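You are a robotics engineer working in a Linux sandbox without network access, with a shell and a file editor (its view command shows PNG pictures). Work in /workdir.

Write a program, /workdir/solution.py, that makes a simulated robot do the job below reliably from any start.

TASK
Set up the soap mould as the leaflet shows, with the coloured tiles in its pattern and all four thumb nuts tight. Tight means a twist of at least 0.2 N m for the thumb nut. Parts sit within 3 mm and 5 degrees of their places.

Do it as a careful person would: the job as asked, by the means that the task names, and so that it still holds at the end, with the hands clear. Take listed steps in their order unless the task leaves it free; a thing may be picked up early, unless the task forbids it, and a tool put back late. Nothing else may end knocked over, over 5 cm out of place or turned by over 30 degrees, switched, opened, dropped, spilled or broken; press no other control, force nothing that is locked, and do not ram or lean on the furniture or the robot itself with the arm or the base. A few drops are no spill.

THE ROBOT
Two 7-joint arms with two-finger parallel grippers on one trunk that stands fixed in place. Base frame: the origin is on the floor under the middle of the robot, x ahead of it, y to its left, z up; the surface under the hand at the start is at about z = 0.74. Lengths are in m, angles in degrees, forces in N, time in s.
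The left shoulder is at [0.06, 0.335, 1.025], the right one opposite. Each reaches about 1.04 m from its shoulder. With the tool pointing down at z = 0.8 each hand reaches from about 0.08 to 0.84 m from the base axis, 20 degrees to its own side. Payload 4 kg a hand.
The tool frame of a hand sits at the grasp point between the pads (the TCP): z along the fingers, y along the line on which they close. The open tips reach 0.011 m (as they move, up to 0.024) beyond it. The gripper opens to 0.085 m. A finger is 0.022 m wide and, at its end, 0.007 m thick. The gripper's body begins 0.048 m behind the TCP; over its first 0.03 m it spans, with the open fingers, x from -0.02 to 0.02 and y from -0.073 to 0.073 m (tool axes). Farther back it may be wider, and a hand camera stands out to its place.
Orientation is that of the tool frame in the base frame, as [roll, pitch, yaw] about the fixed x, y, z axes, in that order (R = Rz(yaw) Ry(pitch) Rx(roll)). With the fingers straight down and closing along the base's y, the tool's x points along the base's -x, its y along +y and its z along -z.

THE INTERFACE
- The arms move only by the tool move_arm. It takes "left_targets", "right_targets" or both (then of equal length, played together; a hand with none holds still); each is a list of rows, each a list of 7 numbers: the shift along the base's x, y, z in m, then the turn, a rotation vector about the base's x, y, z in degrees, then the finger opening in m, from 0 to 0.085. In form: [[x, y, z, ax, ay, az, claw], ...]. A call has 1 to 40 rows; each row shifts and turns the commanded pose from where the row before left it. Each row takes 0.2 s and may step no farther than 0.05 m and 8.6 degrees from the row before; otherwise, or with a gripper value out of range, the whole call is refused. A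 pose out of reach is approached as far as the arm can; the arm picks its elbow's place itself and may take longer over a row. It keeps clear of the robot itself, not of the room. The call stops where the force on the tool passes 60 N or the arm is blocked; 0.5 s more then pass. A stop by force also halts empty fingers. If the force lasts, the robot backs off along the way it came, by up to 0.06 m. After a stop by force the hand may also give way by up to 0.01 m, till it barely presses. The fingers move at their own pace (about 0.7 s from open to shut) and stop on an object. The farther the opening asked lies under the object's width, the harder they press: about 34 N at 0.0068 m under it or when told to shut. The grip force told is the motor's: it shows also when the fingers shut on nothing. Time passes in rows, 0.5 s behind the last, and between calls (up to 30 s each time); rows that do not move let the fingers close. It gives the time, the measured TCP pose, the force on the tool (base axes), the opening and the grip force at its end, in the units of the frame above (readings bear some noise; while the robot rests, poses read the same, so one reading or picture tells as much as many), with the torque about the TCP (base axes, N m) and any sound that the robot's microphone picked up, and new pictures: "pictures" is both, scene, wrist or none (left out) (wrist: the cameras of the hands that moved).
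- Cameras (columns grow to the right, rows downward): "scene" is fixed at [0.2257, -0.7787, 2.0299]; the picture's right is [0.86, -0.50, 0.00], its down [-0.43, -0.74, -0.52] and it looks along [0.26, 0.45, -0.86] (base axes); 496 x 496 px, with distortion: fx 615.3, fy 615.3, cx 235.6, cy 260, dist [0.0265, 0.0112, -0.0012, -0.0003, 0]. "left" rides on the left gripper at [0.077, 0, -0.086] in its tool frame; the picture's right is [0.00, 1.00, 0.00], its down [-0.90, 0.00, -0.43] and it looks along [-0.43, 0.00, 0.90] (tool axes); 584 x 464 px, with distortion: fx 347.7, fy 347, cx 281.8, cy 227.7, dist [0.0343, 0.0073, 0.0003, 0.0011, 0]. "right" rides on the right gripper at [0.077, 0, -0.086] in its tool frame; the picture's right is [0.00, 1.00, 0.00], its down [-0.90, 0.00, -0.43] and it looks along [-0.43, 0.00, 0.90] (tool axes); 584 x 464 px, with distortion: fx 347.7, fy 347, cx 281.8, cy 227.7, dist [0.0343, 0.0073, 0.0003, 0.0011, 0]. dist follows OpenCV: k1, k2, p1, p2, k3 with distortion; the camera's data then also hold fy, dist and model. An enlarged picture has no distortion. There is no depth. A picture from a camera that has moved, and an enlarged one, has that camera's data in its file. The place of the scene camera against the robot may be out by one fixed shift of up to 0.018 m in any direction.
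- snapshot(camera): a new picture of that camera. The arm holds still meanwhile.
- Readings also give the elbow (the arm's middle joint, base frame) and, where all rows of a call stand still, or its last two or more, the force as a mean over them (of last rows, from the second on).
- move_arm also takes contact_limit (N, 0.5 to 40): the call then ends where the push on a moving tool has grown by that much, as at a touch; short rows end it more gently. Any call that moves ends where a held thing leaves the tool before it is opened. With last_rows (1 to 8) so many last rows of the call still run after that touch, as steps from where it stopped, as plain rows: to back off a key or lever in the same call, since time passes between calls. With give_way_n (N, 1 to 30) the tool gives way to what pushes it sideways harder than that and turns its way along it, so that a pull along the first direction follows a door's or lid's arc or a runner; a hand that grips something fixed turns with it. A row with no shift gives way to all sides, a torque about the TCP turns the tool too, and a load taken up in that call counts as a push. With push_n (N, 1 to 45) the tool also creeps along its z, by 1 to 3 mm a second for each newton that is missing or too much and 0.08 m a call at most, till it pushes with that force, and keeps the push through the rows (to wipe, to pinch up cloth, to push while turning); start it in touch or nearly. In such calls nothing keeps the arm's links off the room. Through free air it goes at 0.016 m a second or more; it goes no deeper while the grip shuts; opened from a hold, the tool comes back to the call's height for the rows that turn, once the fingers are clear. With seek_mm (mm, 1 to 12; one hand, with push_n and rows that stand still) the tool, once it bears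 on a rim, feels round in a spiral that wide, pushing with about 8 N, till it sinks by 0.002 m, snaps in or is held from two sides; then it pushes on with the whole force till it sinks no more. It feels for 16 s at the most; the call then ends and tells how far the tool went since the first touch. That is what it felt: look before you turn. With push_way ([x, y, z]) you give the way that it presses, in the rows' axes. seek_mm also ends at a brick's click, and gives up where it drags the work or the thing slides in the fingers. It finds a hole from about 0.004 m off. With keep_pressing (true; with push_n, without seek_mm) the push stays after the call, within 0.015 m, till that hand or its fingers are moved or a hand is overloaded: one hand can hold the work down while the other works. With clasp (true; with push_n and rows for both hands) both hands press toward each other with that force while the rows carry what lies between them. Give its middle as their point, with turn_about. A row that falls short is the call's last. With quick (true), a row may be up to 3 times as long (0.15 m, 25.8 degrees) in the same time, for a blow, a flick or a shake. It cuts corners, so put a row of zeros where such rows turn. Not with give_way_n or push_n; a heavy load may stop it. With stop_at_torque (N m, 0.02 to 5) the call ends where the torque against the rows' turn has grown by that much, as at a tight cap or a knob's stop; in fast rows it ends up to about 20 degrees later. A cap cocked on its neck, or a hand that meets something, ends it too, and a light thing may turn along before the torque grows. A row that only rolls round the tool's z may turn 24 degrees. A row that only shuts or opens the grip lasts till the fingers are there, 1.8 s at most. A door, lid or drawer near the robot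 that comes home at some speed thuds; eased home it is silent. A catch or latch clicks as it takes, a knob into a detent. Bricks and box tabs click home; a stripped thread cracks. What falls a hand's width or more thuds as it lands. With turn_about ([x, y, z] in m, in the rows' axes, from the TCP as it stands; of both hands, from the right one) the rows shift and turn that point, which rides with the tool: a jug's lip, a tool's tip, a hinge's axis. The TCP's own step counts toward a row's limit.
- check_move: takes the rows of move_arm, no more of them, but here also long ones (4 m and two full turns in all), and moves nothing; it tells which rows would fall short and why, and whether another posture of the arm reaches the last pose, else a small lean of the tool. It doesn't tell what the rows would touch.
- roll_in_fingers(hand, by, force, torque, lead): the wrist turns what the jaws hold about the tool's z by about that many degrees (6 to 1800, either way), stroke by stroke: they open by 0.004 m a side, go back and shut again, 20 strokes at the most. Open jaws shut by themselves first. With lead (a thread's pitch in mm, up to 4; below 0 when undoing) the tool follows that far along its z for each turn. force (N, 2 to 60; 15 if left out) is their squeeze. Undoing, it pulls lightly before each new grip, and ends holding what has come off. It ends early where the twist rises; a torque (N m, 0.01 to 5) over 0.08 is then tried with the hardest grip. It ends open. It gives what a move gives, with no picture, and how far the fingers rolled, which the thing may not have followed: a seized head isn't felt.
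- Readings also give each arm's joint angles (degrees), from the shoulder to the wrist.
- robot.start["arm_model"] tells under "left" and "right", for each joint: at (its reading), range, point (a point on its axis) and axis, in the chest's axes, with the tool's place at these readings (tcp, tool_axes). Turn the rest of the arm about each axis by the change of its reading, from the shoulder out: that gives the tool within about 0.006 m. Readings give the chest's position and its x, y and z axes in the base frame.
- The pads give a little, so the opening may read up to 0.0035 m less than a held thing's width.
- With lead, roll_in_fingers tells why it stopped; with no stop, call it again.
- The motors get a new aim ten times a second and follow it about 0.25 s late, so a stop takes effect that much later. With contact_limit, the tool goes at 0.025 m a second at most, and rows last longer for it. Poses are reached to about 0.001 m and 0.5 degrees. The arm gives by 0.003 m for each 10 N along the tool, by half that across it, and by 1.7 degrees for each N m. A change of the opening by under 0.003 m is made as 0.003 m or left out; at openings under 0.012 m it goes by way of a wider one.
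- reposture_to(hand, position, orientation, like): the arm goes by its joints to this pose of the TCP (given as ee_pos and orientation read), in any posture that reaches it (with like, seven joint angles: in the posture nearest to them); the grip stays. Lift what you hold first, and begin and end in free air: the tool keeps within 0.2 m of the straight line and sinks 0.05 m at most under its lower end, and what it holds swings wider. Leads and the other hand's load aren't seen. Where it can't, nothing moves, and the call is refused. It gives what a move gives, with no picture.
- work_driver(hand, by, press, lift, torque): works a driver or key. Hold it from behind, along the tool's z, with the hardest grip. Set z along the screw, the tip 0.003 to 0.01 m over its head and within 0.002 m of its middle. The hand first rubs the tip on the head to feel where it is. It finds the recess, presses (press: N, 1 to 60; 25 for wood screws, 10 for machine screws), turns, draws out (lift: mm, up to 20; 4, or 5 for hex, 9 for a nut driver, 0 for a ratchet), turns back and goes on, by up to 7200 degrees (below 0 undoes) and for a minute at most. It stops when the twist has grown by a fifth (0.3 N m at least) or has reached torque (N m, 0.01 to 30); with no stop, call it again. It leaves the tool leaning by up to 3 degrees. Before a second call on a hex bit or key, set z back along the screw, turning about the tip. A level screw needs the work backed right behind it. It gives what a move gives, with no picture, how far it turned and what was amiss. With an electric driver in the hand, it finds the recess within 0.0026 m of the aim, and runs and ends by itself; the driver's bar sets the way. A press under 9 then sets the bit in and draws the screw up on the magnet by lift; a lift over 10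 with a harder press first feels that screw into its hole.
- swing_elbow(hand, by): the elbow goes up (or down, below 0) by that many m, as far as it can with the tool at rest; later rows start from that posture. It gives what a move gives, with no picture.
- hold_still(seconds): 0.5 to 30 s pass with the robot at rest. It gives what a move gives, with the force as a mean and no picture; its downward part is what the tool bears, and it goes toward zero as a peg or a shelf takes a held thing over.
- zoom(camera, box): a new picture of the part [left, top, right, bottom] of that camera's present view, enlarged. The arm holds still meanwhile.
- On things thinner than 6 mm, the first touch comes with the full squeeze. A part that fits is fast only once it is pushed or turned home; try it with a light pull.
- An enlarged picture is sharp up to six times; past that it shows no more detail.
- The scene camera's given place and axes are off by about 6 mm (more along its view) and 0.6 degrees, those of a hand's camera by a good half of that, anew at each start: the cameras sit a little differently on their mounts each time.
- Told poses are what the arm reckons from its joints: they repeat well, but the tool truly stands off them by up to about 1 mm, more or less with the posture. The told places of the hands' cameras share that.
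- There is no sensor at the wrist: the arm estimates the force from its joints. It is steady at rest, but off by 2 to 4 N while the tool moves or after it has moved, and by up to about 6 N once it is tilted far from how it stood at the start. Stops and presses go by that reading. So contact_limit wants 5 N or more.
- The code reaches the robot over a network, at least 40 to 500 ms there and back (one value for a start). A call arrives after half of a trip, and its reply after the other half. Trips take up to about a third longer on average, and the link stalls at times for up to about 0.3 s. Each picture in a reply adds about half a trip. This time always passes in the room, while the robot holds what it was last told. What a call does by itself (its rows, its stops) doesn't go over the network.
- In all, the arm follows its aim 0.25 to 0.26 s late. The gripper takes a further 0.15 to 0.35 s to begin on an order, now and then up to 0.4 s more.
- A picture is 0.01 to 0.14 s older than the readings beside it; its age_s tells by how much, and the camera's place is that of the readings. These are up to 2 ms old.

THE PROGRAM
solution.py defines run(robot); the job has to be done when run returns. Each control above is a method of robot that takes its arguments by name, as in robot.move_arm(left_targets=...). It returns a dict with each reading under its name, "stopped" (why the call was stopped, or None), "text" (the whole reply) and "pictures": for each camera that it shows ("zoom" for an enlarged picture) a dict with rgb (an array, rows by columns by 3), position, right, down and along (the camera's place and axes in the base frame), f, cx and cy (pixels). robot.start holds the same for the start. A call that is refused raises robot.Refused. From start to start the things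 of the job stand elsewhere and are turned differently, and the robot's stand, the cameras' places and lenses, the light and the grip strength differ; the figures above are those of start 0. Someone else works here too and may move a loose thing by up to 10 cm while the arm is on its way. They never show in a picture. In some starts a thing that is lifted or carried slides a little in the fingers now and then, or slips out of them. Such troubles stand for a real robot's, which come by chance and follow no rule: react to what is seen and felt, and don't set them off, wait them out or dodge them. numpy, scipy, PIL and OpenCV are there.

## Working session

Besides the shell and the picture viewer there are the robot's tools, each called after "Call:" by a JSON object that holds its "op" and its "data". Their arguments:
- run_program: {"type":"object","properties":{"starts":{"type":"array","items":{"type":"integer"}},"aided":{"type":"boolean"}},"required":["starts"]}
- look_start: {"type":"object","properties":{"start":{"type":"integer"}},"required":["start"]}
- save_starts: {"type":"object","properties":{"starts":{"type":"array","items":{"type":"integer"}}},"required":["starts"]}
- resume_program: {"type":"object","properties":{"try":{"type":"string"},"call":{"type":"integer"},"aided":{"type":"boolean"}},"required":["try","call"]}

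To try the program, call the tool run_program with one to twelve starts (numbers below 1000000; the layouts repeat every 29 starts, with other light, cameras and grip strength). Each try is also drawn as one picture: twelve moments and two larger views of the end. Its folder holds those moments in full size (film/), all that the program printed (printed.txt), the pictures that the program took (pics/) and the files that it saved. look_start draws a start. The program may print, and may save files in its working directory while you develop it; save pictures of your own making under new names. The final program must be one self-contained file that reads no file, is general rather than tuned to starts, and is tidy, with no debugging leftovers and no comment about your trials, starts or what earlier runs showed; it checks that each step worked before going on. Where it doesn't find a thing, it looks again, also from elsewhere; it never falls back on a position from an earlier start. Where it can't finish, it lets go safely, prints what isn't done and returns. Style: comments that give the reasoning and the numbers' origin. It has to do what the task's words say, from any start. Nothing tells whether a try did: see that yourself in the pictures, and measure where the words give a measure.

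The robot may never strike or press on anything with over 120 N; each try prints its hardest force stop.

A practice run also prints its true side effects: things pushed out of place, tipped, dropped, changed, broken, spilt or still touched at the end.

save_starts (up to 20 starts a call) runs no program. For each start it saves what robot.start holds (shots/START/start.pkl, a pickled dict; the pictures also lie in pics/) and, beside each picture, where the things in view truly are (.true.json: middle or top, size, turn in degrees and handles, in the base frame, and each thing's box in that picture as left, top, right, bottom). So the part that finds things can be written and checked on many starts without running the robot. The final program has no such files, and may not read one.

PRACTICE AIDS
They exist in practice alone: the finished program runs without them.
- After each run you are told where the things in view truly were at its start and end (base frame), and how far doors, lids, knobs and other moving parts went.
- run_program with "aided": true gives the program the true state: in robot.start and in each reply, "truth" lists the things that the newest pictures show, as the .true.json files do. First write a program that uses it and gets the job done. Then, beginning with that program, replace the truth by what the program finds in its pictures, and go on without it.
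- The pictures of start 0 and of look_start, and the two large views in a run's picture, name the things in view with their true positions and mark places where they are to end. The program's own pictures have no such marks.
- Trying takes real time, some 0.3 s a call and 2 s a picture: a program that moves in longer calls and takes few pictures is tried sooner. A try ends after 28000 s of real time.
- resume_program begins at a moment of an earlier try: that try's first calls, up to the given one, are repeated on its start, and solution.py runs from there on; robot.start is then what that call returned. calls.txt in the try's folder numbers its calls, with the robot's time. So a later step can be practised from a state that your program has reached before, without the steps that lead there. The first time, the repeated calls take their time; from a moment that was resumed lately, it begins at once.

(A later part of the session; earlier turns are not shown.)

View /workdir/dev/v/a.png

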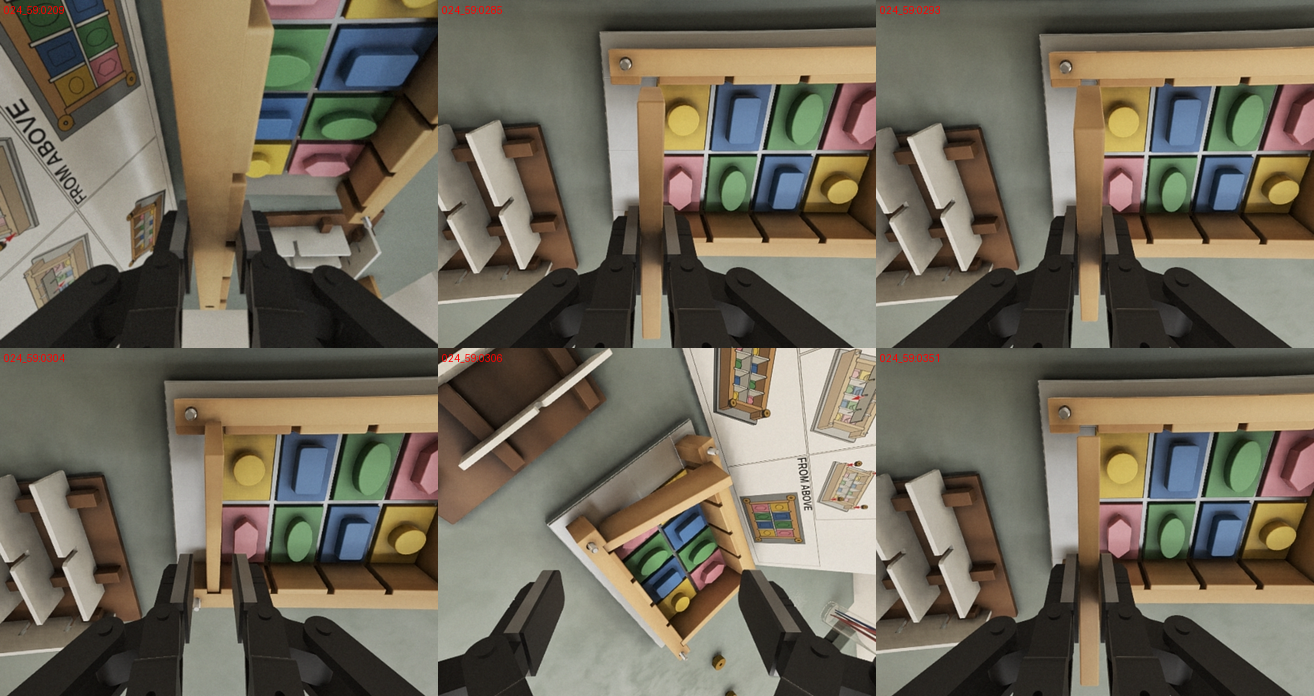

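```bash
cd /workdir/dev; python ins.py 024 thumb; cd ..; dev/lg 024_57 405 470 165 | grep -v -e elbow | awk 'NR<75'
```

```text
56 
57 | thR406 z-1.1 6.9/1 S6.2+2.0 (1.19,2.23) ! | thR426 z-1.3 11.2/2 S7.1+0.8 (-1.62,0.73) ! | thR446 z-1.4 7.3/1 S6.4+2.1 (-9.75,0.33) ! ! ! | thR502 z-3.9 7.5/3 S6.6+2.2 (-4.83,1.59) ! !
59 | thR500 z-0.3 6.5/0 =1.00 | thR563 z0.9 4.8/1 =0.96 ! =0.97 | thL710 z-1.1 7.0/6 S6.8+0.6 (-0.78,-0.31) =1.00 | thR770 z-0.2 6.1/2 =1.00
60 | thR354 z-0.2 9.3/0 S5.8+1.1 (-1.0,0.19) =0.99 | thR411 z0.8 5.1/5 =0.98 | thL479 z0.0 6.0/2 =1.00 | thR537 z-0.9 7.0/1 S6.5+1.0 (-0.67,-0.66) ! | thR559 z-0.2 6.3/2 =0.99
62 | thR398 z-0.2 10.0/-0 S5.4+1.2 (-1.44,-0.28) =0.99 | thR456 z0.8 7.9/0 S3.2+3.4 (-2.23,-0.61) =0.98 | thL515 z-0.6 6.4/6 =0.99 | thR574 z-0.0 6.2/1 =0.96
64 | thR375 z0.7 8.5/-1 S4.1+1.9 (-0.22,0.08) =1.00 | thR431 z1.2 9.3/1 S4.5+1.6 (-0.67,0.45) =0.99 | thL502 z1.5 31.5/4 S8.8+0.4 (0.64,5.56) ! | thL524 z1.7 8.4/3 S4.3+1.1 (0.12,-0.07) =1.00 | thR587 z2.1 8.2/2 S3.5+0.8 (-1.78,-0.6) =1.00
67 | thR417 z0.6 5.7/5 =0.96 | thL471 z1.9 4.0/2 =0.97 | thR529 z0.2 9.7/4 S5.3+0.2 (-2.05,-0.89) =0.99 | thL601 z0.5 8.3/1 S5.4+1.7 (-1.69,-0.11) =1.00
68 | thR363 z1.5 4.3/-1 =0.97 | thR441 z0.9 5.0/4 =0.94 | thL530 z-0.7 6.8/5 S4.9+2.5 (0.19,0.08) =1.00 | thL606 z-0.3 6.0/4 =1.00
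74 | thL474 z-0.4 6.5/3 =1.00 ! | thL546 z-0.7 6.7/3 S5.3+1.5 (0.52,0.73) =1.00 | thL616 z0.8 5.0/6 =0.99 | thR672 z1.8 8.9/0 S2.5+2.6 (-3.96,3.22) =0.99
75 | thR362 z-0.4 10.3/-1 S3.8+2.8 (-0.55,0.12) =0.99 | thR420 z1.1 9.1/-1 S3.7+1.6 (-0.13,-1.19) =0.97 | thL499 z0.4 5.6/3 =1.00 | thR555 z0.8 5.3/1 =0.97
77 
78 | thR395 z0.2 9.9/3 S5.1+0.0 (-1.11,1.17) =0.99 | thR452 z0.2 5.8/2 =1.00 | thR508 z-0.6 10.2/2 S6.0+0.5 (-0.27,0.51) =1.00 | thR580 z0.6 5.5/2 =0.99
405 t=736.1 {right: 2} -> [0.7147, -0.1548, 0.8439] [179.9, -0.3, 35.3] F[-0.9, 1.3, -1.0] w0.0254 g42.9  
406 t=739.4 {right: 14, contact_limit: 7} -> [0.7146, -0.1556, 0.8278] [179.9, -0.3, 35.3] F[-0.9, 2.4, 1.3] w0.0254 g42.6 stopped in row 14 (right hand): the force 
   # land 6.9 [-0.9, 2.4, 1.3]
407 t=756.7 {right: 1, push_n: 8, seek_mm: 4} -> [0.7168, -0.1559, 0.8271] [-179.7, -0.7, 36.3] F[-2.5, 7.5, 7.8] w0.0254 g42.8 
408 t=756.7 snapshot {camera: right} -> [0.7168, -0.1559, 0.8271] [-179.7, -0.7, 36.3] F[-2.5, 7.5, 7.8] w0.0254 g42.8 
   # sought 6.2 2.03 [1.19, 2.23, -6.2, 0.31, 0.7, -1.06]
409 t=758.6 {right: 6} -> [0.7169, -0.156, 0.827] [-179.4, -0.6, 37.1] F[-3.3, 7.8, 0.3] w0.0254 g43.0 
   # TROUBLE the nut does not go on
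   # set down thumb nut [0.5, -0.12, 0.74] 0.0
410 t=761.0 {right: 9} -> [0.502, -0.127, 0.8622] [180.0, 0.1, 29.6] F[-0.9, 1.5, -0.6] w0.0254 g42.8 
411 t=762.0 {right: 2} -> [0.5024, -0.1263, 0.7916] [180.0, 0.1, 29.7] F[-1.3, 0.1, 0.5] w0.0254 g43.3  
412 t=765.0 {right: 11, contact_limit: 8} -> [0.5023, -0.126, 0.7665] [180.0, 0.1, 29.7] F[-0.6, 0.4, 0.7] w0.0254 g43.2 stopped in row 11 (right hand): the force on
   # touch [-1.14, 6.34, 0.78, 0.0, -0.1, 0.3]
413 t=766.2 {right: 1} -> [0.5023, -0.126, 0.7665] [180.0, 0.1, 29.7] F[-0.3, 0.6, 0.6] w0.0402 g0.0 
414 t=767.6 {right: 4} -> [0.502, -0.1264, 0.859] [180.0, 0.1, 29.7] F[-0.4, 1.4, -1.1] w0.0402 g0.0  
415 t=767.6 snapshot {camera: right} -> [0.502, -0.1264, 0.859] [180.0, 0.1, 29.7] F[-0.4, 1.4, -1.1] w0.0402 g0.0 
   # stands [2.57, -6.06, 0.0, 0.0, 0.0, -0.0] 0.9041
   # ===== pick thumb nut right 0 True 0.026
416 t=769.0 {right: 3} -> [0.5029, -0.1259, 0.8582] [180.0, 0.2, 30.2] F[-0.7, -0.3, -0.2] w0.0402 g0.1 
417 t=769.0 snapshot {camera: right} -> [0.5029, -0.1259, 0.8582] [180.0, 0.2, 30.2] F[-0.7, -0.3, -0.2] w0.0402 g0.1 
   # sight [0.22, 0.07, 0.0, 0.0, 0.0, 0.0] [0.92]
418 t=770.5 {right: 4} -> [0.5026, -0.1264, 0.8014] [-179.8, -0.1, 30.1] F[-1.1, 1.4, 1.1] w0.0402 g0.1 
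419 t=772.5 {right: 1, contact_limit: 10} -> [0.5027, -0.1259, 0.7658] [-179.8, -0.1, 30.2] F[0.0, 0.5, 1.0] w0.0402 g0.1  
420 t=773.7 {right: 1} -> [0.5027, -0.126, 0.7669] [-179.8, -0.1, 30.2] F[-0.6, 0.8, 0.8] w0.0254 g43.0 
   # grip 0.0254 [-0.09, -0.03, -0.49, 0.2, 0.1, -0.2]
421 t=774.9 {right: 3} -> [0.5027, -0.1258, 0.7867] [-179.8, -0.1, 30.1] F[-1.0, 0.0, -1.4] w0.0254 g43.1  
422 t=777.7 {right: 11} -> [0.7143, -0.1547, 0.8612] [179.8, -0.2, 34.9] F[-0.6, -0.3, -0.2] w0.0254 g42.6 
423 t=777.7 snapshot {camera: right} -> [0.7143, -0.1547, 0.8612] [179.8, -0.2, 34.9] F[-0.6, -0.3, -0.2] w0.0254 g42.6 
   # in hand [-1.27, -0.82, -1.41, 0.0, 0.0, 0.0] 1.0
   # base [-4.24, 4.02, -0.19, 0.0, 0.0, -1.83] 0.75 660
424 t=779.1 {right: 2} -> [0.7075, -0.1622, 0.8452] [-179.9, 0.0, 33.6] F[-0.8, 1.5, -0.1] w0.0254 g42.9  
425 t=780.1 {right: 2} -> [0.708, -0.1617, 0.8435] [-179.9, 0.0, 33.6] F[-0.3, 1.5, 0.8] w0.0254 g42.9  
426 t=783.4 {right: 14, contact_limit: 7} -> [0.7082, -0.1615, 0.8316] [-179.9, 0.0, 33.6] F[-2.0, 0.4, 2.0] w0.0254 g42.8 stopped in row 13 (right hand): the force 
   # land 11.17 [-2.0, 0.4, 2.0]
427 t=792.3 {right: 1, push_n: 8, seek_mm: 4} -> [0.7068, -0.1633, 0.8275] [179.6, 0.4, 33.1] F[-0.6, 1.4, 2.3] w0.0254 g42.9 stopped in row 1 (right hand): it sank 
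428 t=792.3 snapshot {camera: right} -> [0.7068, -0.1633, 0.8275] [179.6, 0.4, 33.1] F[-0.6, 1.4, 2.3] w0.0254 g42.9 
   # sought 7.07 0.8216 [-1.62, 0.73, -7.07, -0.4, -0.4, 0.3]
429 t=794.4 {right: 7} -> [0.7072, -0.1632, 0.8355] [179.6, 0.3, 33.1] F[-0.7, 0.5, -0.8] w0.0254 g42.7 
   # TROUBLE the nut does not go on
   # set down thumb nut [0.5, -0.12, 0.74] 0.0
430 t=796.6 {right: 8} -> [0.5001, -0.1196, 0.8618] [179.8, 0.0, 30.2] F[0.1, 0.6, -0.4] w0.0254 g43.4 
431 t=797.6 {right: 2} -> [0.5, -0.1199, 0.7921] [179.8, -0.1, 30.3] F[-1.2, 0.5, -1.6] w0.0254 g42.8  
432 t=800.5 {right: 11, contact_limit: 8} -> [0.5002, -0.1198, 0.7665] [179.8, 0.0, 30.3] F[-1.3, 1.1, 1.4] w0.0254 g42.9 stopped in row 11 (right hand): the force o
   # touch [-0.08, -0.05, 0.49, -0.2, 0.0, -0.3]
433 t=801.6 {right: 1} -> [0.5002, -0.1197, 0.7665] [179.8, 0.0, 30.3] F[-1.0, 1.2, 1.1] w0.0402 g0.1 
434 t=803.0 {right: 4} -> [0.4997, -0.1195, 0.8585] [179.8, 0.0, 30.3] F[0.1, 0.5, -1.1] w0.0402 g0.2  
435 t=803.0 snapshot {camera: right} -> [0.4997, -0.1195, 0.8585] [179.8, 0.0, 30.3] F[0.1, 0.5, -1.1] w0.0402 g0.2 
   # stands [0.22, 0.31, 0.0, 0.0, 0.0, -0.0] 0.9315
   # ===== pick thumb nut right 0 True 0.026
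436 t=804.7 {right: 4} -> [0.5006, -0.1202, 0.8593] [-179.7, 0.2, 29.8] F[-0.1, 1.3, 0.5] w0.0402 g0.1 
437 t=804.7 snapshot {camera: right} -> [0.5006, -0.1202, 0.8593] [-179.7, 0.2, 29.8] F[-0.1, 1.3, 0.5] w0.0402 g0.1 
   # sight [0.22, 0.17, 0.0, 0.0, 0.0, 0.0] [0.95]
438 t=806.2 {right: 4} -> [0.5006, -0.1194, 0.8008] [179.8, 0.0, 29.7] F[-2.1, 1.3, 1.0] w0.0402 g0.0 
439 t=808.2 {right: 1, contact_limit: 10} -> [0.5, -0.1196, 0.767] [179.8, 0.0, 29.8] F[-0.9, 0.8, 1.1] w0.0402 g0.0  
440 t=809.3 {right: 1} -> [0.5001, -0.1196, 0.7669] [179.8, 0.0, 29.8] F[-1.2, 0.9, 1.0] w0.0254 g42.9 
   # grip 0.0254 [-0.34, -0.09, -0.49, -0.2, -0.0, 0.2]
441 t=810.5 {right: 3} -> [0.4998, -0.1196, 0.7865] [179.8, 0.0, 29.7] F[-0.4, 0.3, -0.2] w0.0254 g42.5  
442 t=813.4 {right: 11} -> [0.7078, -0.162, 0.8619] [-179.7, 0.1, 33.5] F[-1.2, 0.9, 0.3] w0.0254 g42.8 
443 t=813.4 snapshot {camera: right} -> [0.7078, -0.162, 0.8619] [-179.7, 0.1, 33.5] F[-1.2, 0.9, 0.3] w0.0254 g42.8 
   # in hand [-1.44, -0.87, -1.72, 0.0, 0.0, 0.0] 1.0
   # base [0.01, 0.32, -0.12, 0.0, 0.0, -0.51] 0.8843 726
444 t=814.7 {right: 2} -> [0.7057, -0.1622, 0.8446] [179.8, -0.1, 33.0] F[-0.4, 0.3, 0.3] w0.0254 g42.1  
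445 t=815.7 {right: 2} -> [0.7066, -0.1627, 0.8445] [179.8, -0.1, 33.0] F[-1.2, 1.0, 0.2] w0.0254 g43.5  
446 t=819.5 {right: 15, contact_limit: 7} -> [0.7068, -0.1636, 0.8276] [179.8, -0.1, 33.0] F[-1.2, 1.2, 1.2] w0.0254 g42.8 stopped in row 15 (right hand): the force 
   # land 7.26 [-1.2, 1.2, 1.2]
447 t=836.7 {right: 1, push_n: 8, seek_mm: 4} -> [0.6982, -0.1682, 0.8267] [179.7, -1.1, 31.6] F[-0.5, -1.3, 9.9] w0.0254 g43.0 
448 t=836.7 snapshot {camera: right} -> [0.6982, -0.1682, 0.8267] [179.7, -1.1, 31.6] F[-0.5, -1.3, 9.9] w0.0254 g43.0 
   # sought 6.36 2.09 [-9.75, 0.33, -6.36, -0.31, 1.1, 1.3]
449 t=839.2 {right: 9} -> [0.6914, -0.1713, 0.8266] [179.9, -1.8, 30.2] F[6.9, 4.0, -0.8] w0.0254 g42.6 
   # TROUBLE the nut does not go on
   # set down thumb nut [0.5, -0.14, 0.74] 0.0
450 t=841.4 {right: 8} -> [0.4965, -0.1412, 0.8615] [-179.8, 0.2, 30.2] F[-1.7, 2.6, -0.4] w0.0257 g42.9 
451 t=842.4 {right: 2} -> [0.4967, -0.1414, 0.7902] [-179.8, 0.2, 30.2] F[-0.9, -0.5, 0.5] w0.0257 g42.5  
452 t=844.7 {right: 11, contact_limit: 8} -> [0.4955, -0.1413, 0.7751] [-179.9, 0.2, 30.2] F[-1.0, 0.2, 2.1] w0.0257 g42.6 stopped in row 9 (right hand): the force o
```

```bash
cd /workdir; wc -l src/*.py
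```

```text
   82 src/00_head.py
  297 src/10_view.py
  123 src/15_find.py
  182 src/20_parts.py
   63 src/25_leaflet.py
  279 src/30_arm.py
  172 src/40_scene.py
  226 src/50_plan.py
  191 src/60_hands.py
  391 src/70_job.py
 2006 total
```

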